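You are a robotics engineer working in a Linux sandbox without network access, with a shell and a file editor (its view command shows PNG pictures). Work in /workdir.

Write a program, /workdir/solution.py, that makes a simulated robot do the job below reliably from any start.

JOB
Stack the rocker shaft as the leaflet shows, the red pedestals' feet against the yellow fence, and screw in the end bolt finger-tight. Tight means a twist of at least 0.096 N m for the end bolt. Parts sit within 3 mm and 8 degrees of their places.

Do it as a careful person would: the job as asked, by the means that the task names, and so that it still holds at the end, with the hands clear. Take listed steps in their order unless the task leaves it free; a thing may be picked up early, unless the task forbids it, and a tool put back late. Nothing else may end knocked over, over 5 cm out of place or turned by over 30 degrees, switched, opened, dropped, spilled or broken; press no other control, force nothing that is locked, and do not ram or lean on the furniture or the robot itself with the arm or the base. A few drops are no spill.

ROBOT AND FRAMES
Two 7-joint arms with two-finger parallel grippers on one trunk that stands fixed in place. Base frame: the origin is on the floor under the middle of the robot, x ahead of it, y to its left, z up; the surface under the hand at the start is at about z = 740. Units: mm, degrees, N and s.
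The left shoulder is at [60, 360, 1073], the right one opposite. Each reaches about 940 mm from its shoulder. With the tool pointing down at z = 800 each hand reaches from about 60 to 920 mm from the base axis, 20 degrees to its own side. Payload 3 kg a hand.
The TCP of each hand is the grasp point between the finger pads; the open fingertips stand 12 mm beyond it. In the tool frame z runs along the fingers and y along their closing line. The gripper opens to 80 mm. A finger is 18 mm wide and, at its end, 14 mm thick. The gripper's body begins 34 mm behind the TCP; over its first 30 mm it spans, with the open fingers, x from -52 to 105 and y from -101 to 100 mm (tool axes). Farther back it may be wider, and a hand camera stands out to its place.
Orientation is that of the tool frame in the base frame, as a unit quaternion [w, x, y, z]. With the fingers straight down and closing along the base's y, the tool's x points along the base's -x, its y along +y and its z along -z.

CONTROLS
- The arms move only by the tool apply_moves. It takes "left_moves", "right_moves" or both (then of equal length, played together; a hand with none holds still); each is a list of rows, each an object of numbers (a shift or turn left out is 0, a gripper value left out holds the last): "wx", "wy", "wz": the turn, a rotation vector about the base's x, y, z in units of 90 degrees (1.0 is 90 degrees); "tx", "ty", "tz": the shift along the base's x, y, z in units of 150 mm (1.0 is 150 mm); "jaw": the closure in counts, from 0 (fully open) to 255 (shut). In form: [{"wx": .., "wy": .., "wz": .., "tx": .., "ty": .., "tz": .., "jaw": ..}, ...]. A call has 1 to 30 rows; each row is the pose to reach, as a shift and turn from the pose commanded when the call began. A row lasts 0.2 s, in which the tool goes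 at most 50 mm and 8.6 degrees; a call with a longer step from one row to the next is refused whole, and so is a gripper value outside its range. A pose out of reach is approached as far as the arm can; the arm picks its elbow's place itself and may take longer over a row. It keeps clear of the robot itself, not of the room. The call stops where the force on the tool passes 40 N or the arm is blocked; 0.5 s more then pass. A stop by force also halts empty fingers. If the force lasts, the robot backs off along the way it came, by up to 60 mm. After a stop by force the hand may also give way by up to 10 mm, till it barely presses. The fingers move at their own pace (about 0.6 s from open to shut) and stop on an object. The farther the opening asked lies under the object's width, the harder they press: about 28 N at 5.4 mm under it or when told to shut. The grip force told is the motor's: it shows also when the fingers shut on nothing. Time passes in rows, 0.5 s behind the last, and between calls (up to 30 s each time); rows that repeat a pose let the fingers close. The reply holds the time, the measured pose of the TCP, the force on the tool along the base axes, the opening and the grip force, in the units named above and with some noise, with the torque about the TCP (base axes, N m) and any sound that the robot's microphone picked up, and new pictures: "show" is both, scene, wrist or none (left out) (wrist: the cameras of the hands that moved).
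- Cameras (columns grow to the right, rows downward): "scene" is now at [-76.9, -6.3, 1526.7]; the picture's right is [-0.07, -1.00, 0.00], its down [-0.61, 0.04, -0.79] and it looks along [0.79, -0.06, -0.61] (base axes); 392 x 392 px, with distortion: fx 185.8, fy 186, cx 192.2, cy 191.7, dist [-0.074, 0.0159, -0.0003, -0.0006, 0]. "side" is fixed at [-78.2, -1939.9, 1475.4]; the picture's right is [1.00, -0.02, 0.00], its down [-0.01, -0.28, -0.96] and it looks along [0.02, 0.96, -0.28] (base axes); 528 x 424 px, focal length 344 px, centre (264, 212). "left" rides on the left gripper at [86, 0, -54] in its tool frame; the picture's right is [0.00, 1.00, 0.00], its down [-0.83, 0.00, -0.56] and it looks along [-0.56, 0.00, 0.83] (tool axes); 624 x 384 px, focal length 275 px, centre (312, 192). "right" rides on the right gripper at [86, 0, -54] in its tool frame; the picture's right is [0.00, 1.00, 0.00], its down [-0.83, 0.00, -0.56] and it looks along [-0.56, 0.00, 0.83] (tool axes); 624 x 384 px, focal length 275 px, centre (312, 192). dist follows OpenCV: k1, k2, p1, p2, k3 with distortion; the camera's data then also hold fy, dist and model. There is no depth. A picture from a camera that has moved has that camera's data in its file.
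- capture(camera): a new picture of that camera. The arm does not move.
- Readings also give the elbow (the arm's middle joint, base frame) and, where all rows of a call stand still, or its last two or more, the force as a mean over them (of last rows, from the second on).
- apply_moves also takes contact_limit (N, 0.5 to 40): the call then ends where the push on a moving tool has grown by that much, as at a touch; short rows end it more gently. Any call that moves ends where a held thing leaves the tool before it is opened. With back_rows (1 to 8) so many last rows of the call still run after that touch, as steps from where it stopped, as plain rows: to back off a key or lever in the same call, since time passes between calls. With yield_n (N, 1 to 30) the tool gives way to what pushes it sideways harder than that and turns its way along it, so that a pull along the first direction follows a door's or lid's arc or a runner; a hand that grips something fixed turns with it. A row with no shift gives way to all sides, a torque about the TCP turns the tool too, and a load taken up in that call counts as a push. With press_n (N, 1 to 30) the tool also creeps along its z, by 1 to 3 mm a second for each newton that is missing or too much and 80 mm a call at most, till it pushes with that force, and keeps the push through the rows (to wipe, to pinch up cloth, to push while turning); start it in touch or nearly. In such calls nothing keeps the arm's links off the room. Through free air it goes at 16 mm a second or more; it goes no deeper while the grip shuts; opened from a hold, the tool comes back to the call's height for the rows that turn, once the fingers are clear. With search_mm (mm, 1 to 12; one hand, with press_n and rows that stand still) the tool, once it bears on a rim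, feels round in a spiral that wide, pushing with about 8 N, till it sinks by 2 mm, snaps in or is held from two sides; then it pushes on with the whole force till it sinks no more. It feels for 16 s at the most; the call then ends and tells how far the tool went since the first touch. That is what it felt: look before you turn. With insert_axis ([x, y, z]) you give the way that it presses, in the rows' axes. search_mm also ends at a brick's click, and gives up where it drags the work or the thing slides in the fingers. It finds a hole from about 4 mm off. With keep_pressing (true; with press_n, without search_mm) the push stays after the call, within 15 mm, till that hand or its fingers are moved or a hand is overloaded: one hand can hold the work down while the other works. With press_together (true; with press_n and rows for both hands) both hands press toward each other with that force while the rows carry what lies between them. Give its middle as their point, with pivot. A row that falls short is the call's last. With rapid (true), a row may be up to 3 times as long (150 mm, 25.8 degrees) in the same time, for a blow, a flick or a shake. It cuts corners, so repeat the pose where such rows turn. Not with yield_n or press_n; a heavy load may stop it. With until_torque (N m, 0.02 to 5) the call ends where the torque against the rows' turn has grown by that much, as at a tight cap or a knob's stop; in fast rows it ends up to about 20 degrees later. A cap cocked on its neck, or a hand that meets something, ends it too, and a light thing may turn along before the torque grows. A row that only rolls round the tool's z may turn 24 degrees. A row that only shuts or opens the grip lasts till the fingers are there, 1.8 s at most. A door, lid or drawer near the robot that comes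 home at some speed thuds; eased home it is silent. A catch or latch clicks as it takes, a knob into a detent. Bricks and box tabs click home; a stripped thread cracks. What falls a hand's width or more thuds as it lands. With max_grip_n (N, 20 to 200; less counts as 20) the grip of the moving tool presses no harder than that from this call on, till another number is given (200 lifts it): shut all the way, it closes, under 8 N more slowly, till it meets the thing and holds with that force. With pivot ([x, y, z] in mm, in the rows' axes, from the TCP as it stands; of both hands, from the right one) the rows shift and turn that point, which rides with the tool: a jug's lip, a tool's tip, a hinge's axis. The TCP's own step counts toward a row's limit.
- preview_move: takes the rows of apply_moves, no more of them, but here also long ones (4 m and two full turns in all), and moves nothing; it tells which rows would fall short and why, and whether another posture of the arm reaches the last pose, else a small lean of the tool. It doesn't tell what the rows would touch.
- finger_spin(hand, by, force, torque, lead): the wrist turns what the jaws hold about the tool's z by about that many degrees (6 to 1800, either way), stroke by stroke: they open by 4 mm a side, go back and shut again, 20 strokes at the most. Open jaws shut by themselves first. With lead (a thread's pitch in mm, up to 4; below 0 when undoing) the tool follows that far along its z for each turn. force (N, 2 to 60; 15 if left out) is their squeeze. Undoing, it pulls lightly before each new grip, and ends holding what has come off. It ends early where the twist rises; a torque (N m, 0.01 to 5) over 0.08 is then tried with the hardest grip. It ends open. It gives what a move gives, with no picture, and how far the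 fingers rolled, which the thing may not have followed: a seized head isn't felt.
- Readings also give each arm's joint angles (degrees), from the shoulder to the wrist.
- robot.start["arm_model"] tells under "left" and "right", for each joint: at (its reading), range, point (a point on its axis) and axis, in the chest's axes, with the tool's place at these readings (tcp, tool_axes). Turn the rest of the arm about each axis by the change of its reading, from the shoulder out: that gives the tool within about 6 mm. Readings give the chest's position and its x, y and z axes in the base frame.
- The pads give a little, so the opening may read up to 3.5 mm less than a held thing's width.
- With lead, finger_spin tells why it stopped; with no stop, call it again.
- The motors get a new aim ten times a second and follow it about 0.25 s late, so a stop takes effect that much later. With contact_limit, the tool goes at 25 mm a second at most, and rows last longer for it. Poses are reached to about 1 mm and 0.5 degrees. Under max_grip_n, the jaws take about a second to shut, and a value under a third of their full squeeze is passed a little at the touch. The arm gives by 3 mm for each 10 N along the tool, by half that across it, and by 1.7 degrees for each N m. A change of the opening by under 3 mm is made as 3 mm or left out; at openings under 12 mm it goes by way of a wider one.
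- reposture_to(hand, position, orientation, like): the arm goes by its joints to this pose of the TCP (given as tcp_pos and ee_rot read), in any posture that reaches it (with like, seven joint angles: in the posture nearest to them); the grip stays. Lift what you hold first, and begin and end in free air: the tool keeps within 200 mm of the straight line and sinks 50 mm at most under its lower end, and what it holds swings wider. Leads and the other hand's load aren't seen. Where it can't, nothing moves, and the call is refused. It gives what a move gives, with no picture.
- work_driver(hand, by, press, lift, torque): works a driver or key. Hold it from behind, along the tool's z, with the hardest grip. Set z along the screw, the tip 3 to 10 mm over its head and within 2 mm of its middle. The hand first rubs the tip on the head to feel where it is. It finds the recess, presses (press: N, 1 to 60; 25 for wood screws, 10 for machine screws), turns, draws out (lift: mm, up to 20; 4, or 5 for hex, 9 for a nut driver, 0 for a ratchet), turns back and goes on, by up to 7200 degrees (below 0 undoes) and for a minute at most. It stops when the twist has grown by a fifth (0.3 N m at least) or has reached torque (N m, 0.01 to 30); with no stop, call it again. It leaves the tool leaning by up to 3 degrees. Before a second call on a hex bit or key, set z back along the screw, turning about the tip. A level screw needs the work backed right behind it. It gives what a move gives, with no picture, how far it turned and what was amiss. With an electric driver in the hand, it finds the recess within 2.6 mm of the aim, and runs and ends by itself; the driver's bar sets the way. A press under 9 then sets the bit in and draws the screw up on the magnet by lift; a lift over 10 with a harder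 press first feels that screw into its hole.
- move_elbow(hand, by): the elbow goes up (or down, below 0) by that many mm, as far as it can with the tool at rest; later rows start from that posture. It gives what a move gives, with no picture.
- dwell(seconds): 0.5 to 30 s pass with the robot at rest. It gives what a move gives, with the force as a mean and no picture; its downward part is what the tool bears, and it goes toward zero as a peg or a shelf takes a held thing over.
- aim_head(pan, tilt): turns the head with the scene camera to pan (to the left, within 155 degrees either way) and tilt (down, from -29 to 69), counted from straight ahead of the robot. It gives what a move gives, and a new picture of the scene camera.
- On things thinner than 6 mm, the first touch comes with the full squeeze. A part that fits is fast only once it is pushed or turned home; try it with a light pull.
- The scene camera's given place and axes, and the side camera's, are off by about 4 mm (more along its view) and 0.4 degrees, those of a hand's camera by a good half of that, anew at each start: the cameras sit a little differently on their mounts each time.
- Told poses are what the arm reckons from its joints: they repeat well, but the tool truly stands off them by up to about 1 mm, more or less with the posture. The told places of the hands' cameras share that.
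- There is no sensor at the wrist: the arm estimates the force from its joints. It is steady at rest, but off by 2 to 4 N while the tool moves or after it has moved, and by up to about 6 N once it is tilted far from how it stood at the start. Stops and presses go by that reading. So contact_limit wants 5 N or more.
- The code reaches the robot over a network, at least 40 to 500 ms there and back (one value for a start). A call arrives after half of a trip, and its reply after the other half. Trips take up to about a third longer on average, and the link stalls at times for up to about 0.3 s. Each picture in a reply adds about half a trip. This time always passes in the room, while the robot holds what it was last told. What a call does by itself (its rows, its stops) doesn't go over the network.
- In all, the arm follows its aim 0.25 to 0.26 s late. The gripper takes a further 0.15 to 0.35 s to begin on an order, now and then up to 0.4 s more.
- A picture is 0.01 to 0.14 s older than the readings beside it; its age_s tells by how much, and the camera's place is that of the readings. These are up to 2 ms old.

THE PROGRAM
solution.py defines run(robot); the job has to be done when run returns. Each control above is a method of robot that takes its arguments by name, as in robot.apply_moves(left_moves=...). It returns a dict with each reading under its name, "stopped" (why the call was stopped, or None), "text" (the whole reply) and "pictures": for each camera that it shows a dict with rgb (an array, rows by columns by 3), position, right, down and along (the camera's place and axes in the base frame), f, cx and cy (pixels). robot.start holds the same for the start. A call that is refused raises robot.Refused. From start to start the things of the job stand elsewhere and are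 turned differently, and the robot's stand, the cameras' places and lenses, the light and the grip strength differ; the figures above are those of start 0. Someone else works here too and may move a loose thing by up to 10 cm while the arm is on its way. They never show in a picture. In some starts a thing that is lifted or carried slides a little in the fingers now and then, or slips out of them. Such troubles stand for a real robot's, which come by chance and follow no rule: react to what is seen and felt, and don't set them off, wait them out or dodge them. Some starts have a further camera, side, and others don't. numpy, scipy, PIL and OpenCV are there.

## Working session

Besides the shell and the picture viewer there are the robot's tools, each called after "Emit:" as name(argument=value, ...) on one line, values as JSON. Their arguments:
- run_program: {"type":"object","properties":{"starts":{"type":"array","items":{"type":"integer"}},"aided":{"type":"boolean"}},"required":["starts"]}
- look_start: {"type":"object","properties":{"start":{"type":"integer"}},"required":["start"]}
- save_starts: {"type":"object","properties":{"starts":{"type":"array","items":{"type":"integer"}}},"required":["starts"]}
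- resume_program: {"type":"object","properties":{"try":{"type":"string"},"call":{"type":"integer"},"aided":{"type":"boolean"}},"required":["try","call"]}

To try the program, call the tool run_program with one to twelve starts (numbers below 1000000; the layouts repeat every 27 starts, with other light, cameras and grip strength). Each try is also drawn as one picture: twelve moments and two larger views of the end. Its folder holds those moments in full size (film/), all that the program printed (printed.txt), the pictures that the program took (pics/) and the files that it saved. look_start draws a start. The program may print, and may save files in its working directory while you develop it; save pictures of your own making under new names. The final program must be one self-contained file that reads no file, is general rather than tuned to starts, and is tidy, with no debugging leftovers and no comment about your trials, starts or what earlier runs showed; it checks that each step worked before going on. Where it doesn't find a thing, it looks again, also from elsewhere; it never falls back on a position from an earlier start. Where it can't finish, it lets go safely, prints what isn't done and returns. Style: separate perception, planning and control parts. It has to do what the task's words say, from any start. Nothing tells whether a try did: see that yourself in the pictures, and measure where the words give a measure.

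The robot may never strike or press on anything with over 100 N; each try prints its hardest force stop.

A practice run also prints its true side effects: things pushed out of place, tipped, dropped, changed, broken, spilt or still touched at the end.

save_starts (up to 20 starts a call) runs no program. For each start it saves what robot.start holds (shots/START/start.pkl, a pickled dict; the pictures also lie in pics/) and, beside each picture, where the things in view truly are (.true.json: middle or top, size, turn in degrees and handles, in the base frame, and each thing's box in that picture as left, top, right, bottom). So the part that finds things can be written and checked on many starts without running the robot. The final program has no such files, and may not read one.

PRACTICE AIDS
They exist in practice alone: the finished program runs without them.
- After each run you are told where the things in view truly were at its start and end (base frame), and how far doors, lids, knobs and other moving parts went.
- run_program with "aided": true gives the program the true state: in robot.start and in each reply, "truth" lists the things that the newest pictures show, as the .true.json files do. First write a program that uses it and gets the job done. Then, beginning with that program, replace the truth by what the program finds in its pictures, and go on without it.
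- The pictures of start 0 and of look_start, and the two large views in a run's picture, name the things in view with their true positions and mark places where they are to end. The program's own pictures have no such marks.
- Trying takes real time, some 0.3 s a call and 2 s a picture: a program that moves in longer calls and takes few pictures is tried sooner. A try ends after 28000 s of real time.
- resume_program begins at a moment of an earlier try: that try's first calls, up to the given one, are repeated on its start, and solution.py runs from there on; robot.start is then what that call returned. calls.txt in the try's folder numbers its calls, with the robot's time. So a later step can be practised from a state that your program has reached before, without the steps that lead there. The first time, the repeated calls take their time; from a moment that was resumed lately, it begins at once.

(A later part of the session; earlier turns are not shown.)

```bash
cd /workdir; cat src/e_find.py src/e_look.py src/d_fit.py
```

```text
# ======================================================================================================
# Perception: finding the stand and the things on the table
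# ======================================================================================================

CHANCE = 0.2  # a wrong pose finds about this score somewhere
MAP_CORNER, MAP_SHAPE, MAP_CELL = np.array([315.0, -660.0]), (470, 880), 1.5


def find_stand(views):
    """The stand to within a few mm, by its yellow fence and its grey plate; None if the views don't show it."""
    fence = grid([32, 37], span(18, 9), np.arange(45, FENCE_TOP, 20))
    inner, outer = (along_outline(PLATE * scale, PLATE_TOP, 16)[0] for scale in (0.92, 1.08))
    colours = [(view.colour("yellow"), view.colour("grey")) for view in views]

    def scores(places, yaw):
        def seen(view, image, points):
            return view.lookup(image, view.project(places[:, None] + points @ rot_z(yaw).T)).mean(1)
        return np.mean([seen(view, yellow, fence) + seen(view, grey, inner) - seen(view, grey, outer)
                        for view, (yellow, grey) in zip(views, colours)], 0)

    places = grid(np.arange(450, 920, 5), span(350, 5), [TABLE])
    places = places[scores(places, 0).argmax()] + grid(span(24, 2), span(24, 2), [0])
    yaws = span(30, 3)
    table = np.array([scores(places, yaw) for yaw in yaws])
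    turn, place = np.unravel_index(table.argmax(), table.shape)
    return Thing(STAND, places[place], yaws[turn]) if table.max() > 0.4 else None


def find_shaft_end(views, stand):
    """The middle of the shaft's end face, from close views; None if they don't show it."""
    guess = Thing(SHAFT_END, stand.place + SHAFT_TOP * UP)
    guess, score = match_thing(views, guess, grid(span(8, 0.5), span(8, 0.5), span(3, 1)))
    return fit_thing(views, guess, (3, 3, 3, 0.01, 0.01)).place if score > 0.4 else None


def settle_stand(views, rough, shaft_end):
    """The stand under this end of its shaft, with its exact turn."""
    stand, _ = match_thing(views, replace(rough, place=np.r_[shaft_end[:2], TABLE]), np.zeros((1, 3)), span(5, 1))
    return replace(stand, yaw=fit_thing(views, stand, (1, 1, 1, 3, 0.01)).yaw)


def map_cells(places):
    return (np.asarray(places)[..., :2] - MAP_CORNER) / MAP_CELL


def paint(mask, outline, value=1):
    cv2.fillPoly(mask, [np.round(outline[:, ::-1] * 8).astype(np.int32)], value, shift=3)


def footprint(kind):
    """Outlines that together cover what a thing hides of the table."""
    boxes = [rectangle(min(a[0], b[0]), max(a[0], b[0]), a[1] - r, a[1] + r) for a, b, r in kind.rods if a[2] == b[2]]
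    return [outline for outline, _, _ in kind.slabs] + boxes


def grown(mask, reach):
    return cv2.distanceTransform((mask == 0).astype(np.uint8), cv2.DIST_L2, 5) <= reach / MAP_CELL


class TableMap:
    """Several views laid onto level planes, in which they agree only on what truly is at that height."""

    def __init__(self, views, stand, stacked):
        self.views, self.stand = views, stand
        self.blind = [view.finger_mask(2) for view in views]
        tall = (prism(FENCE * 1.08, 0, FENCE_TOP + 3), prism(circle(SHAFT_RADIUS + 2), 0, SHAFT_TOP + 3),
                prism(rectangle(-16, 30, -40, 30), COLLAR_TOP, COLLAR_TOP + stacked) * bool(stacked))
        for (view, blind), corners in product(zip(views, self.blind), tall):
            view.fill(blind, view.project(stand.world(corners)))

    def layers(self, image_of, z):
        """For each view its image as it lies on the plane at height z; nan where the view shows nothing."""
        layers = []
        for view, blind in zip(self.views, self.blind):
            places = np.c_[view.eye[:2] + rectangle(-30, 30, -30, 30), np.full(4, z)]
            warp = cv2.getPerspectiveTransform(map_cells(places)[:, ::-1].astype(np.float32), view.project(places).astype(np.float32))
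            image = np.where(blind, np.nan, image_of(view)).astype(np.float32)
            layers.append(cv2.warpPerspective(image, warp, MAP_SHAPE[::-1], borderValue=np.nan,
                                              flags=cv2.INTER_LINEAR | cv2.WARP_INVERSE_MAP))
        return np.sort(layers, 0)

    def agreed(self, image_of, z, share):
        """The value that this share of the views, of those that see the place, stays under."""
        layers = self.layers(image_of, z)
        rank = np.maximum(np.isfinite(layers).sum(0, keepdims=True) - 1, 0) * share
        low, high = (np.take_along_axis(layers, step(rank).astype(int), 0)[0] for step in (np.floor, np.ceil))
        return np.nan_to_num((low + high) / 2)

    def colour(self, name, z):
        solid = self.agreed(lambda view: view.colour("any"), z, 0.1)
        return solid if name == "any" else np.minimum(solid, self.agreed(lambda view: view.colour(name), z, 0.7))

    def best_views(self, place, count=4):
        """The nearest views that have a clear sight of this place."""
        spots = place + grid(span(20, 10), span(20, 10), [10])

        def cost(pair):
            view, blind = pair
            return np.linalg.norm(view.eye - place) + 1000 * np.mean(~view.lookup(blind == 0, view.project(spots)))
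        pairs = sorted(zip(self.views, self.blind), key=cost)
        return [view for view, _ in pairs[:count] if cost((view, _)) < cost(pairs[0]) + 300]

    def sample(self, image_of, points):
        """For each view that sees most of these points, the median of its image there."""
        values = []
        for view, blind in zip(self.views, self.blind):
            pixels = view.project(points)
            seen = view.lookup(blind == 0, pixels)
            if seen.mean() > 0.6:
                values.append(np.median(view.lookup(image_of(view), pixels)[seen]))
        return np.array(values or [0.0])


def template(kind, yaw):
    """Weights that sum up a colour map over the thing, less the same over a band round it."""
    reach = int((max(np.linalg.norm(outline, axis=1).max() for outline in footprint(kind)) + 9) / MAP_CELL)
    body, bore = (np.zeros((2 * reach + 1,) * 2, np.uint8) for _ in range(2))
    for outline in footprint(kind):
        paint(body, outline @ rot_z(yaw)[:2, :2].T / MAP_CELL + reach)
    if kind.bore:
        paint(bore, circle(kind.bore - 1) / MAP_CELL + reach)
    inside = ~grown(1 - body, 1.6) & (bore == 0) | (body > 0) & (bore == 0) & kind.round
    band = grown(body, 7) & ~grown(body, 1.6)
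    return (inside / inside.sum() - band / band.sum()).astype(np.float32)


def search(image, kind, z, least):
    """The places in a colour map where a thing of this kind may lie, and how well it stands out there; best first."""
    yaws = [0] if kind.round or kind is BOLT else np.arange(0, 180, 2) if kind is RACK else np.arange(0, 360, 6)
    templates = [template(kind, yaw) for yaw in yaws]
    reach, found = len(templates[0]), []
    _, _, boxes, _ = cv2.connectedComponentsWithStats(grown(image > 0.4, 5).astype(np.uint8))
    for left, top, width, height, area in boxes[1:]:
        if area < 0.5 * np.sum(templates[0] > 0):
            continue
        corner = np.maximum([top - reach // 2, left - reach // 2], 0)
        patch = image[corner[0]:top + height + reach // 2, corner[1]:left + width + reach // 2]
        scores = np.array([cv2.filter2D(patch, -1, weights, borderType=cv2.BORDER_CONSTANT) for weights in templates])
        best = scores.max(0)
        for row, column in np.argwhere((best == cv2.dilate(best, np.ones((9, 9)))) & (best > least)):
            place = np.r_[MAP_CORNER + MAP_CELL * (corner + [row, column]), z]
            found.append((Thing(kind, place, wrap(yaws[scores[:, row, column].argmax()])), best[row, column]))
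    return sorted(found, key=lambda trial: -trial[1])


def covered_by(thing):
    mask = np.zeros(MAP_SHAPE, np.uint8)
    for outline in footprint(thing.kind) if thing.upright else [None]:
        corners = map_cells(thing.world(thing.kind.corners if outline is None else prism(outline, 0, 0)))
        paint(mask, corners[ConvexHull(corners).vertices])
    return mask > 0


def find_surroundings(table_map):
    """The part of the map that is not table top, and points along the feet of the leaflets."""
    solid = (table_map.colour("any", TABLE) > 0.5) & ~grown(covered_by(table_map.stand), 25)
    unseen = np.isnan(table_map.layers(lambda view: view.light, TABLE)[0]) & ~grown(covered_by(table_map.stand), 25)
    large = cv2.morphologyEx(cv2.medianBlur((solid | unseen).astype(np.uint8), 5), cv2.MORPH_OPEN, np.ones((61, 61)),
                             borderType=cv2.BORDER_REPLICATE)
    first = int(map_cells(table_map.stand.place)[0])
    behind = (large * solid)[first:]
    feet = [(first + behind[:, column].argmax(), column) for column in range(0, MAP_SHAPE[1], 3)
            if behind[:, column].any() and not behind[:40, column].any()]
    return large > 0, MAP_CORNER + MAP_CELL * np.reshape(feet, (-1, 2))


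def confirm(views, rough):
    """The pose that the edges in these views give to a roughly placed thing, and how well edges and colour agree."""
    kind = rough.kind
    turns = span(3, 1.5) if kind is RACK else span(12, 6) if not rough.upright else \
        [0] if kind.round else span(24, 12) if kind is BOLT else span(12, 6)
    thing, _ = match_thing(views, rough, grid(span(9, 1.5), span(9, 1.5), [0]), turns)
    thing, score = match_thing(views, thing, grid(span(1, 0.5), span(1, 0.5), [0]), np.array(turns) / 4,
                               span(7, 7) if thing.leaning else [0])
    return thing, score * ramp(colour_share(views, thing), 0.2, 0.45)


def likeliest(views, trials):
    """These poses of one thing with their scores, in order: one that explains more edges counts for more."""
    def weight(thing, score):
        return (score - CHANCE) * np.sqrt(sum(len(visible_edges(thing, view.eye)[0]) for view in views))
    return sorted(trials, key=lambda trial: -weight(*trial))


def any_pose(views, kind, spot):
    """The best of all the poses in which a thing may lie on about this spot."""
    shifts = grid(span(14, 2), span(14, 2), [0])
    trials = [match_thing(views[:2], resting(kind, spot, yaw, *fall), shifts) for fall in ((0, 0), *kind.falls)
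              for yaw in range(-180, 180, 360 if kind.round and not fall[0] else 15)]
    return likeliest(views, [confirm(views, thing) for thing, _ in likeliest(views[:2], trials)[:5]])[0]


class Finder:
    """Explains the table map thing by thing."""

    def __init__(self, table_map, surroundings, refuted):
        self.map, self.refuted = table_map, refuted
        behind = int(map_cells(table_map.stand.place)[0] + 60 / MAP_CELL)
        border = grown(surroundings, 40)
        border[behind:] = grown(np.maximum.accumulate(surroundings[behind:]), 6)
        border = np.pad(border[:-35, 35:-35], ((0, 35), (35, 35)), constant_values=True)
        self.floors = {TABLE: ~(border | grown(covered_by(table_map.stand), 1.5))}
        self.things = []

    def keep_best(self, trials, count, least):
        kept = []
        for thing, score in sorted(trials, key=lambda trial: -trial[1]):
            if len(kept) < count and score > least and self.floors[thing.floor][covered_by(thing)].mean() > 0.55:
                thing.score = score
                kept.append(thing)
                for free in self.floors.values():
                    free &= ~grown(covered_by(thing), 2)
        self.things += kept
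        return kept

    def collect(self, kind, count, height):
        """Keep up to `count` things of this kind; they show best at this height above what they lie on."""
        if count <= 0:
            return []
        images = {floor: self.map.colour(kind.colour if floor == TABLE else kind.colour.replace("any", "grey"), floor + height)
                  for floor in self.floors}

        def roughs(shape, least, most):
            return [(rough, contrast, self.map.best_views(rough.place)) for floor, image in images.items()
                    for rough, contrast in search(image * self.floors[floor], shape, floor, least)[:most]]

        trials = [confirm(views, rough) for rough, _, views in roughs(kind, 0.25 if kind.round else 0.4, 3 * count + 3)]
        kept = self.keep_best(trials, count, kind.sure)
        if len(kept) < count:  # one may have fallen over, so any blot of its colour is worth a try
            trials = []
            for rough, contrast, views in roughs(SPRING, 0.15, count - len(kept) + 1 + len(self.refuted)):
                thing, score = any_pose(views, kind, rough.place)
                if all(np.linalg.norm(thing.spot - spot) > 20 for spot in self.refuted):
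                    trials.append((thing, score + contrast / 2))
            kept += self.keep_best(trials, count - len(kept), 0.35)
        return kept

    def top(self, channel, thing, radius):
        """What each view shows in this channel on a circle round the bore."""
        points = thing.middle + np.c_[circle(radius), np.full(24, thing.kind.height / 2)]
        return self.map.sample(lambda view: getattr(view, channel), points)

    def collect_from_pegs(self, rack):
        self.floors[TABLE + RACK_TOP] = grown(covered_by(rack), 14)
        for place in rack.world(PEGS):
            views, shifts = self.map.best_views(place), grid(span(3, 0.5), span(3, 0.5), [0])
            peg = Thing(RING, place)
            duller = np.median(self.top("warm", peg, 20)) - np.median(self.top("warm", peg, 10)) > 0.06
            thing, score = match_thing(views, Thing(WASHER if duller else RING, place), shifts)
            thing.score = score
            if score > thing.kind.sure:
                self.things.append(thing)
                self.floors[TABLE + RACK_TOP] &= ~grown(covered_by(thing), 6)

    def tell_rockers_apart(self, rockers, blacks, silvers):
        """Glare can make a black rocker look pale, so each counts as dark as its darkest view."""
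        shades = [self.top("light", rocker, 9.8).min() for rocker in rockers]
        for rank, index in enumerate(np.argsort(shades)):
            black = rank < blacks if len(rockers) == blacks + silvers else shades[index] < -0.32
            rockers[index].kind = BLACK_ROCKER if black else SILVER_ROCKER


def find_things(table_map, surroundings, wanted, refuted=()):
    """The rack, and of each kind as many parts as the list `wanted` holds, if the map shows so many.

    Near the `refuted` spots a faint likeness doesn't count."""
    finder = Finder(table_map, surroundings, refuted)
    finder.collect(PEDESTAL, wanted.count(PEDESTAL), 18)
    for rack in finder.collect(RACK, 1, 12):
        finder.collect_from_pegs(rack)
    finder.collect(SPRING, wanted.count(SPRING), 15)
    blacks, silvers = wanted.count(BLACK_ROCKER), wanted.count(SILVER_ROCKER)
    finder.tell_rockers_apart(finder.collect(BLACK_ROCKER, blacks + silvers, 12), blacks, silvers)
    for kind, height in ((BANJO, 9), (RING, 4), (BOLT, 14), (WASHER, 4)):
        finder.collect(kind, wanted.count(kind) - sum(thing.kind is kind for thing in finder.things), height)
    return finder.things


# ======================================================================================================
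# Perception: close looks at a part on the table, in the hand and on the shaft
# ======================================================================================================

SEEN = 0.3  # under this score, close views don't show a thing


def table_spots(surroundings):
    """Places on the table top, well away from its edges."""
    cells = np.argwhere(~grown(surroundings, 75)[::10, ::10]) * 10
    return np.c_[MAP_CORNER + MAP_CELL * cells, np.full(len(cells), TABLE)]


def on_table(views, thing):
    """The exact pose of a thing that should lie about there; None if it doesn't."""
    kind = thing.kind
    trials = [confirm(views, thing)]
    if trials[0][1] < kind.sure + 0.1 or not thing.upright or kind is BOLT:
        trials.append(any_pose(views, kind, thing.spot))
    elif kind.slabs is BLACK_ROCKER.slabs:  # upside down it looks much the same
        trials.append(confirm(views, resting(kind, trials[0][0].spot, trials[0][0].yaw + 180, *kind.falls[0])))
    found, score = likeliest(views, trials)[0]
    if kind is BOLT and found.upright:
        found.yaw = thing.yaw + wrap(6 * (found.yaw - thing.yaw)) / 6
    found = fit_thing(views, found, (2, 2, 0.01, 4, 6 if found.leaning else 0.001))
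    if found.on_its_head:
        found.yaw = thing.yaw
    return found if score > SEEN else None


def in_hand(gripped, view, expected):
    """The pose of a held part, by how its edges have moved since the picture of the grip; None if they aren't found."""
    points, tangents = visible_edges(expected, gripped.eye)
    normals = normals_of(*(gripped.project(expected.world(p)) for p in (points, points + 0.1 * tangents)))
    band, doubled = span(4, 1)[:, None, None] * normals, (normals[:, 0] ** 2 - normals[:, 1] ** 2, 2 * normals.prod(1))
    centre = expected.middle

    def posed(change):
        thing = replace(expected, yaw=expected.yaw + change[3], tilt=expected.tilt + change[4])
        return replace(thing, place=thing.place + centre - thing.middle + change[:3])

    def profiles(picture, change):
        pixels = (picture.project(posed(change).world(points)) + band).astype(np.float32)
        strength = sum(cv2.remap(image.astype(np.float32), pixels, None, cv2.INTER_LINEAR) * share
                       for image, share in zip(picture.grain, doubled))
        return unit((strength - strength.mean(0)).ravel())

    def cost(change):
        return 0.02 * np.log1p(np.sum((change / [1, 0.7, 2, 4, 5]) ** 2)) - before @ profiles(view, change)

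    before = profiles(gripped, np.zeros(5))
    rough = min(grid([-2, 0, 2], [0], np.arange(-8, 3), span(6, 6), span(20, 4)), key=cost)
    simplex = rough + np.r_[np.zeros((1, 5)), np.diag([0.6, 0.4, 0.6, 2, 2])]
    best = minimize(cost, rough, method="Nelder-Mead", options=dict(initial_simplex=simplex, xatol=0.05, fatol=0.001))
    return posed(best.x) if -best.fun > SEEN else None


def on_shaft(view, target):
    """The height and turn of the part that went onto the shaft last; None if it isn't seen."""
    yaws = [0] if target.kind.round else span(45, 3)
    found, score = match_thing([view], target, grid(span(1, 1), span(1, 1), np.arange(-2, 12)), yaws)
    return fit_thing([view], found, (0.7, 0.7, 2, 4, 0.01)) if score > SEEN else None

# ======================================================================================================
# Perception: the exact pose of one thing
# ======================================================================================================


def hidden(kind, points, eye):
    """Which points the thing itself covers, all in the thing's frame."""
    rays = (eye - points) / np.linalg.norm(eye - points, axis=1, keepdims=True)
    spots = points[:, None] + np.array([0.3, 1.5, 3, 5, 8, 12, 17])[:, None] * rays[:, None]
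    covered = np.zeros(spots.shape[:2], bool)
    for hull, (_, bottom, top) in zip(kind.hulls, kind.slabs):
        inside = (spots[..., :2] @ hull[:, :2].T + hull[:, 2]).max(-1) < -0.3
        covered |= inside & (spots[..., 2] > bottom - 0.01) & (spots[..., 2] < top + 0.01)
    return covered.any(1)


def visible_edges(thing, eye):
    """Points on the edges that a camera at `eye` sees of the thing, and their tangents, in the thing's frame."""
    eye = (eye - thing.place) @ thing.axes
    kind, pieces = thing.kind, []
    for (points, tangents), (outline, bottom, top) in zip(kind.rims, kind.slabs):
        facing = np.cross(eye - points, tangents)[:, 2] > 0
        for z, open_to_eye in ((top, eye[2] > top), (bottom, eye[2] < bottom)):
            shown = facing | open_to_eye
            pieces.append((points[shown] + (z - top) * UP, tangents[shown]))
        sides = np.roll(outline, -1, 0) - outline
        unit_sides = sides / np.linalg.norm(sides, axis=1, keepdims=True)
        facing = (eye[0] - outline[:, 0]) * sides[:, 1] > (eye[1] - outline[:, 1]) * sides[:, 0]
        sharp = (unit_sides * np.roll(unit_sides, 1, 0)).sum(1) < 0.55
        for corner in outline[(facing != np.roll(facing, 1)) | facing & sharp]:
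            if (top - bottom) * np.linalg.norm(eye[:2] - corner) > 3 * abs(eye[2]):
                heights = np.arange(bottom + 1.5, top - 1, max(2.5, (top - bottom) / 30))
                pieces.append((np.r_[corner, 0] + heights[:, None] * UP, np.tile(UP, (len(heights), 1))))
    if kind.bore:
        pieces.append(along_outline(circle(kind.bore), kind.slabs[0][2 if eye[2] > 0 else 1], 2.5))
    for start, end, radius in kind.rods:
        start, axis = np.array(start, float), np.subtract(end, start)
        across = np.cross(axis, eye - start)
        shares = np.linspace(0.15, 0.85, max(3, int(np.linalg.norm(axis) / 2)))[:, None]
        for side in (-radius, radius):
            pieces.append((start + shares * axis + side * across / np.linalg.norm(across),
                           np.tile(axis / np.linalg.norm(axis), (len(shares), 1))))
    points, tangents = joined(*pieces)
    shown = ~hidden(kind, points, eye)
    return points[shown], tangents[shown]


def match_thing(views, guess, shifts, yaws=(0,), spins=(0,)):
    """Of these changes to the guessed pose, the one whose edges lie best on those of the pictures."""
    best = (-np.inf, guess)
    for yaw, spin in product(yaws, spins):
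        thing, score = replace(guess, yaw=guess.yaw + yaw, spin=guess.spin + spin), 0
        for view in views:
            points, tangents = visible_edges(thing, view.eye)
            normals = normals_of(*(view.project(thing.world(p)) for p in (points, points + 0.1 * tangents)))
            pixels = view.project(thing.world(points) + shifts[:, None])
            doubled = np.c_[normals[:, 0] ** 2 - normals[:, 1] ** 2, 2 * normals[:, 0] * normals[:, 1]]
            score = score + sum(view.lookup(image, pixels) * share for image, share in zip(view.grain, doubled.T)).mean(1)
        if score.max() > best[0]:
            best = (score.max(), replace(thing, place=thing.place + shifts[score.argmax()]))
    return best[1], best[0] / len(views)


def colour_share(views, thing):
    """How much of the thing has its colour in these pictures."""
    points = thing.middle + 0.85 * (thing.world(thing.kind.cloud) - thing.middle)
    shown, clear = np.sum([[view.lookup(image, view.project(points)).sum() for image in (view.colour(thing.kind.colour) * view.clear, view.clear)]
                           for view in views], 0)
    return shown / max(clear, 1)


def fit_thing(views, guess, spread):
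    """Fine pose of a thing; `spread` tells how far x, y, z, yaw and spin may stray."""
    edges = [visible_edges(guess, view.eye) for view in views]

    def posed(change):
        return replace(guess, place=guess.place + change[:3], yaw=guess.yaw + change[3], spin=guess.spin + change[4])

    def model(change):
        thing = posed(change)
        return [(view.project(thing.world(points)), view.project(thing.world(points + 0.1 * tangents)))
                for view, (points, tangents) in zip(views, edges)]

    return posed(fit_edges([view.contrast for view in views], model, np.zeros(5), np.array(spread, float), (3, 1.5, 1.5), 0.08,
                           usable=lambda k, pixels: views[k].lookup(views[k].clear, pixels)))
```

```bash
cd /workdir; cat src/c_view.py | sed -n 1,130p; cat dev.py; cat lg.sh; ls runs/030_start21 | grep survey; grep -c "shaft#" runs/030_start{3,12,4}/log.txt; grep "shaft#" runs/030_start{3,12,4,6}/log.txt | grep None | cut -c1-150 | head -20
```

```text
# ======================================================================================================
# Perception: pictures and the fitting of edges
# ======================================================================================================

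CAMERA_TILT = 34.2
CAMERA_PLACE = np.array([85.3, 0.0, -53.8])
CAMERA_AXES = rot_y(-CAMERA_TILT) @ rot_z(90)

# Corners of a finger in the tool frame, y counted outward from the face of its pad.
FINGER_CORNERS = np.array([[8.39, 9.35, 10.61], [8.5, 9.41, -4.97], [8.8, 8.04, -5.01], [-8.5, 7.86, -5.1],
                           [-8.78, 0.13, -4.64], [6.98, -0.18, 11.52], [8.44, 14.38, 10.54],
                           [8.38, 14.48, -2.82], [9.98, 25.52, -21.84]])
FINGER_EDGES = ((0, 1), (2, 3), (3, 4), (5, 0), (7, 6), (8, 7))
# Boxes that hold one finger, as (x, y, z) ranges in the same measure.
FINGER_BOXES = (((-9, 9), (0, 14.5), (-5, 12)), ((-10, 10), (7.5, 21), (-14, -3)), ((-11, 11), (7.5, 26.5), (-34, -14)))


def ramp(value, low, high):
    return np.clip((value - low) / (high - low), 0, 1)


class View:
    """A picture of a hand camera, with the place of its hand and the colour classes of its pixels."""

    def __init__(self, reply, hand, mount_error):
        picture = reply["pictures"][hand]
        told = np.stack([picture["right"], picture["down"], picture["along"]], 1)
        self.axes = Rotation.from_matrix(told @ CAMERA_AXES.T).as_matrix()
        self.tcp = np.array(reply[hand + "_tcp_pos"], float)
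        self.opening = reply[hand + "_grip_width"]
        self.focal = picture["f"]
        self.centre = np.array([picture["cx"], picture["cy"]]) - 0.5
        self.mount_error = mount_error
        self.rgb = np.asarray(picture["rgb"], np.float32)
        self.size = np.array(self.rgb.shape[1::-1])
        red, green, blue = np.log(cv2.GaussianBlur(self.rgb, (0, 0), 0.8) + 6).transpose(2, 0, 1)
        purple, warm = (red + blue) / 2 - green, (red - blue) / 2
        table = (purple < -0.08) & (np.abs(warm + 0.04) < 0.2)
        table |= not table.any()
        self.purple, self.warm = purple - np.median(purple[table]), warm - np.median(warm[table])
        self.light = green - np.median(green[table])

    def colour(self, name):
        """How far each pixel, from 0 to 1, has this colour; measured against the green of the table."""
        purple, warm = self.purple, self.warm
        if name == "red":
            return ramp(purple, 0.18, 0.32)
        if name == "blue":
            return ramp(warm, -0.12, -0.3)
        if name == "yellow":
            return ramp(warm, 0.16, 0.32) * ramp(purple, 0.1, 0.03)
        if name == "brass":
            return ramp(warm, 0.14, 0.28) * ramp(purple, 0.26, 0.18)
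        if name == "copper":
            return ramp(warm, 0.16, 0.28) * ramp(purple, 0.05, 0.12) * ramp(purple, 0.31, 0.24)
        if name == "wood":
            return ramp(warm, 0.16, 0.28) * ramp(purple, 0.0, 0.06) * ramp(purple, 0.35, 0.25)
        if name == "grey":
            return ramp(purple, 0.04, 0.1) * ramp(np.abs(warm - 0.04), 0.26, 0.16)
        return np.maximum(ramp(purple, 0.04, 0.1), ramp(np.abs(warm), 0.14, 0.28))

    @cached_property
    def clear(self):
        """The pixels that no finger covers."""
        return self.finger_mask() == 0

    @cached_property
    def contrast(self):
        """Channels in which a step tells an edge: lightness, and with more weight the hue."""
        return np.dstack([self.light, 2.5 * self.purple, 1.5 * self.warm]).astype(np.float32)

    @cached_property
    def grain(self):
        """For each pixel the direction across its edge, as cosine and sine of twice the angle; 0 if it is plain."""
        smooth = cv2.GaussianBlur(self.contrast, (0, 0), 0.7)
        across, down = (cv2.Sobel(smooth, -1, *order) / 8 for order in ((1, 0), (0, 1)))
        parts = (across * across - down * down).sum(2), (2 * across * down).sum(2)
        strength = np.hypot(*parts)
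        return [part * self.clear / (strength + 0.04 * np.sqrt(strength) + 0.001) for part in parts]

    def as_from(self, pose):
        """This picture as if the hand had taken it at another pose, which is all one to what it holds."""
        view = copy(self)
        view.tcp, view.axes = pose[:3], tool_axes(*pose[3:])
        return view

    @property
    def eye(self):
        return self.tcp + self.axes @ (CAMERA_PLACE + CAMERA_AXES @ self.mount_error[:3])

    def project_tool(self, points, error=None):
        error = self.mount_error if error is None else error
        axes = CAMERA_AXES @ Rotation.from_rotvec(error[3:], degrees=True).as_matrix()
        local = (points - CAMERA_PLACE - CAMERA_AXES @ error[:3]) @ axes
        return self.centre + self.focal * local[..., :2] / np.maximum(local[..., 2:], 1)

    def project(self, points):
        return self.project_tool((points - self.tcp) @ self.axes)

    def blank(self):
        return np.zeros(self.rgb.shape[:2], np.uint8)

    def fill(self, mask, pixels, value=1):
        hull = cv2.convexHull(np.round(np.clip(pixels, -3000, 3000) * 8).astype(np.int32))
        cv2.fillConvexPoly(mask, hull, value, shift=3)

    def finger_mask(self, grow=1.0):
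        mask = self.blank()
        for side, box in product((-1, 1), FINGER_BOXES):
            corners = grid(*(np.array(box) + [-grow, grow])) + [0, self.opening / 2, 0]
            self.fill(mask, self.project_tool(corners * [1, side, 1]))
        return mask

    def lookup(self, image, pixels):
        """The image's values at these pixels; zero outside it."""
        cols, rows = np.moveaxis(np.round(pixels).astype(int), -1, 0)
        inside = (cols >= 0) & (cols < self.size[0]) & (rows >= 0) & (rows < self.size[1])
        return image[rows * inside, cols * inside] * inside


def normals_of(pixels, ahead):
    tangent = ahead - pixels
    tangent /= np.linalg.norm(tangent, axis=-1, keepdims=True) + 1e-9
    return np.stack([-tangent[..., 1], tangent[..., 0]], -1)


def find_edges(image, pixels, normals, reach):
    """The offset along each normal of the strongest step near it, and the height of that step.

import pickle, glob, numpy as np, cv2, os
from util import save, tile
np.set_printoptions(suppress=True,linewidth=170,precision=2)
def D(s):
    return pickle.load(open(sorted(glob.glob(f'/workdir/runs/0{"[12]"}?_start{s}/D.pkl'))[-1],'rb'))
def things(d):
    seen={}
    for r in d.values():
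        for t in r.get('truth',[]): seen[(t['name'],tuple(t['centre']))]=t
    return list(seen.values())
def mounts(s):
    import sol
    f=f'/workdir/v/mount{s}.pkl'
    if not os.path.exists(f):
        d=D(s); pickle.dump({h:sol.calibrate_mount([sol.View(d[f'{h}_s{k}'],h,np.zeros(6)) for k in range(3)]) for h in sol.HANDS},open(f,'wb'))
    return pickle.load(open(f,'rb'))
def views(s):
    import sol
    d=D(s); m=mounts(s)
    return {k:sol.View(r,k.split('_')[0],m[k.split('_')[0]]) for k,r in d.items()}
def overlay(view,things,k=3,box=None,R=None):
    import sol
    im=cv2.resize((255*(view.rgb/255)**.75).astype(np.uint8),None,fx=k,fy=k,interpolation=cv2.INTER_CUBIC)
    for t,col in zip(things,[(255,0,0),(0,255,255),(255,255,0)]*20):
        px=view.project(t.world(sol.visible_edges(t,view.eye)[0]))
        for p in px: cv2.circle(im,tuple(np.round((p+.5)*k-.5).astype(int).tolist()),1,col,-1)
    if R:
        c=np.round(view.project(things[0].world([0,0,things[0].kind.height/2]))*k).astype(int); R=np.array(R)*k
        im=np.pad(im,((R[1],R[1]),(R[0],R[0]),(0,0)))[max(c[1],0):c[1]+2*R[1],max(c[0],0):c[0]+2*R[0]]
    return im
def U(a): return np.array([np.cos(np.radians(a)),np.sin(np.radians(a))])
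def true_thing(t):
    import sol
    n=t['name']; c=np.array(t['centre'],float); y=t['yaw']
    K={'exhaust rocker':sol.BLACK_ROCKER,'intake rocker':sol.SILVER_ROCKER,'rocker pedestal':sol.PEDESTAL,'oil feed banjo':sol.BANJO,'spacer spring':sol.SPRING,'copper ring':sol.RING,'thrust washer':sol.WASHER}.get(n,sol.BOLT if 'bolt' in n else None)
    if K is None: return None
    if n.endswith('rocker'): c[:2]+=-5*U(y)+2.2*U(y+90)
    if 'pedestal' in n: c[:2]-=8.5*U(y+90)
    if 'banjo' in n: c[:2]+=7.5*U(y+90)
    c[2]=t['foot_top_z'][0]
    return sol.Thing(K,c,sol.wrap(y+90),t['tilt'])
E0=dict(right=np.array([.72,1.32,-6.88,0,.04,.02]),left=np.array([.42,-.79,.85,-.17,.03,-.39]))
def pview(path):
    import sol
    d=pickle.load(open('/workdir/runs/'+path+'.pkl','rb')); h=list(d['pictures'])[0]
    return sol.View(d,h,mounts(0)[h]),d
def scene(s):
    import sol
    st,lf=pickle.load(open(f'/workdir/v/stand{s}.pkl','rb')); st.kind=sol.STAND; st.place[2]=740
    K={k.name:k for k in (*sol.STACK,sol.BOLT,sol.RACK)}
    T=[sol.Thing(K[n],p,y,t,sp) for n,p,y,t,sp in pickle.load(open(f'/workdir/v/things{s}.pkl','rb'))]
    return sol.Scene(st,{h:st.place+[0,0,282] for h in sol.HANDS},[],T,lf,sol.grid(np.arange(420,700,15),sol.span(420,15),[740]))
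def start(s):
    from util import load
    return load(s)
def draw(sc,k=0.8,label=''):
    import sol
    W,H=int(1100*k),int(680*k); im=np.full((H,W,3),(60,110,80),np.uint8)
    P=lambda p:np.round(np.c_[(550-p[:,1])*k,(1000-p[:,0])*k]).astype(np.int32)
    C={'black rocker':(0,0,0),'silver rocker':(220,220,220),'red pedestal':(255,0,0),'brass banjo':(255,200,0),'blue spring':(0,80,255),'copper ring':(255,120,40),'black washer':(30,30,30),'end bolt':(255,0,255),'rack':(190,150,100),'stand':(130,130,130)}
    for t in [sc.stand]+sorted(sc.things,key=lambda t:t.kind is not sol.RACK):
        for o in sol.footprint(t.kind):
            cv2.fillPoly(im,[P(t.world(sol.prism(o,0,0)[:len(o)]))],C[t.kind.name])
    for p in P(sc.leaflets): cv2.circle(im,tuple(p.tolist()),1,(255,255,255),-1)
    cv2.putText(im,label,(5,20),0,.6,(255,255,255),1)
    return im
def why(ob,hand,pose,opening,model=None,joints=None):
    import sol
    axes=sol.tool_axes(*pose[3:]); boxes,gaps=sol.hand_boxes(hand,opening)
    near=(ob.points-pose[:3])@axes
    beyond=np.abs(near[:,None]-boxes.mean(2))-np.ptp(boxes,axis=2)/2
    d=np.linalg.norm(np.maximum(beyond,0),axis=2)+np.minimum(beyond.max(2),0)-gaps
    names='f0 f1 f2 F0 F1 F2 body plug cam brk hdl'.split()
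    o=' '.join(f'{n}:{d[:,k].min():.1f}@{ob.points[d[:,k].argmin()].round()}' for k,n in enumerate(names) if d[:,k].min()<2)
    tb=pose[2]-sol.hand_depths(hand,pose,opening)-sol.TABLE
    if tb.min()<2: o+=f' table {names[tb.argmin()]} {tb.min():.1f}'
    if model:
        r=model.follow(joints,pose)
        if r is None: return o+' UNREACH'
        c,rad=r[1]; dd=np.array([ob.tree.query(c)[0],c[:,2]-sol.TABLE,sol.SIDE[hand]*c[:,1]+sol.OTHER_ARM])-rad-sol.ARM_GAP
        i=np.unravel_index(dd.argmin(),dd.shape); o+=f' arm{i[0]},{i[1]}:{dd.min():.0f} j{r[0].round()}'
    return o
def kept(path):
    import sol
    raws,(n,p,y,t,sp),extra=pickle.load(open(path,'rb'))
    K={k.name:k for k in (*sol.STACK,sol.BOLT,sol.RACK,sol.STAND)}
    return [sol.View(*r) for r in raws],sol.Thing(K[n],p,y,t,sp),extra
def held(path):
    V,e,(tcp,axes)=kept(path)
    for v in V: v.tcp,v.axes=tcp,axes
    return (*V,e)
#!/bin/bash
# compact log
sed -E 's/np.float64|array|np.int64//g; s/[()]//g; s/ +/ /g; s/\[ /[/g; s/ ,/,/g; s/ \]/]/g; s/, /,/g; s/\.,/,/g; s/\.\]/]/g; s/stopped in row//; s/apply_moves//; s/the commanded pose.*//; s/ hand:/:/; s/'"'"'//g' /workdir/runs/$1/log.txt
001_survey.pkl
051_survey.pkl
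063_survey.pkl
066_survey.pkl
072_survey.pkl
073_survey.pkl
083_survey.pkl
084_survey.pkl
086_survey.pkl
087_survey.pkl
089_survey.pkl
090_survey.pkl
092_survey.pkl
093_survey.pkl
095_survey.pkl
096_survey.pkl
097_survey.pkl
098_survey.pkl
099_survey.pkl
100_survey.pkl
101_survey.pkl
102_survey.pkl
103_survey.pkl
104_survey.pkl
105_survey.pkl
106_survey.pkl
107_survey.pkl
108_survey.pkl
109_survey.pkl
110_survey.pkl
111_survey.pkl
112_survey.pkl
113_survey.pkl
114_survey.pkl
116_survey.pkl
117_survey.pkl
119_survey.pkl
120_survey.pkl
121_survey.pkl
122_survey.pkl
124_survey.pkl
125_survey.pkl
126_survey.pkl
127_survey.pkl
128_survey.pkl
129_survey.pkl
134_survey.pkl
135_survey.pkl
136_survey.pkl
137_survey.pkl
runs/030_start3/log.txt:47
runs/030_start12/log.txt:53
runs/030_start4/log.txt:54
runs/030_start3/log.txt:[504 1134]   shaft#97 silver rocker s0.00 None true (array([1.1, 0.5, 0.1]), 2.0, 0)
runs/030_start3/log.txt:[521 1167]   shaft#103 silver rocker s0.00 None true (array([-0.1,  0.4,  0.3]), 0.0, 0)
runs/030_start3/log.txt:[558 1240]   shaft#111 silver rocker s0.00 None true (array([-0.1,  0.4,  0.3]), 0.0, 0)
runs/030_start12/log.txt:[641 1884]   shaft#118 silver rocker s0.00 None true (array([0.2, 0.6, 1.8]), 2.0, 0)
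runs/030_start12/log.txt:[661 1929]   shaft#124 silver rocker s0.00 None true (array([-0.1,  0.5, -0.7]), 0.0, 0)
runs/030_start12/log.txt:[698 2016]   shaft#132 silver rocker s0.00 None true (array([-0.1,  0.5, -0.7]), 0.0, 0)
runs/030_start4/log.txt:[414 1093]   shaft#76 brass banjo s0.00 None true (array([ 0.1,  0.5, -0.6]), 2.0, 0)
runs/030_start4/log.txt:[579 1422]   shaft#109 silver rocker s0.00 None true (array([0.4, 0.5, 1. ]), -1.0, 0)
runs/030_start4/log.txt:[622 1510]   shaft#118 silver rocker s0.00 None true (array([0.3, 0.6, 1. ]), 1.0, 0)
runs/030_start4/log.txt:[648 1565]   shaft#123 silver rocker s0.00 None true (array([0.3, 0.6, 1. ]), 1.0, 0)
runs/030_start6/log.txt:[565 1365]   shaft#107 silver rocker s0.00 None true (array([0.1, 1.1, 0.4]), 3.0, 0)
runs/030_start6/log.txt:[613 1483]   shaft#116 silver rocker s0.00 None true (array([0.8, 0.8, 1.3]), 0.0, 0)
runs/030_start6/log.txt:[686 1660]   shaft#127 silver rocker s0.00 None true (array([0.8, 0.8, 1.3]), 0.0, 0)
```

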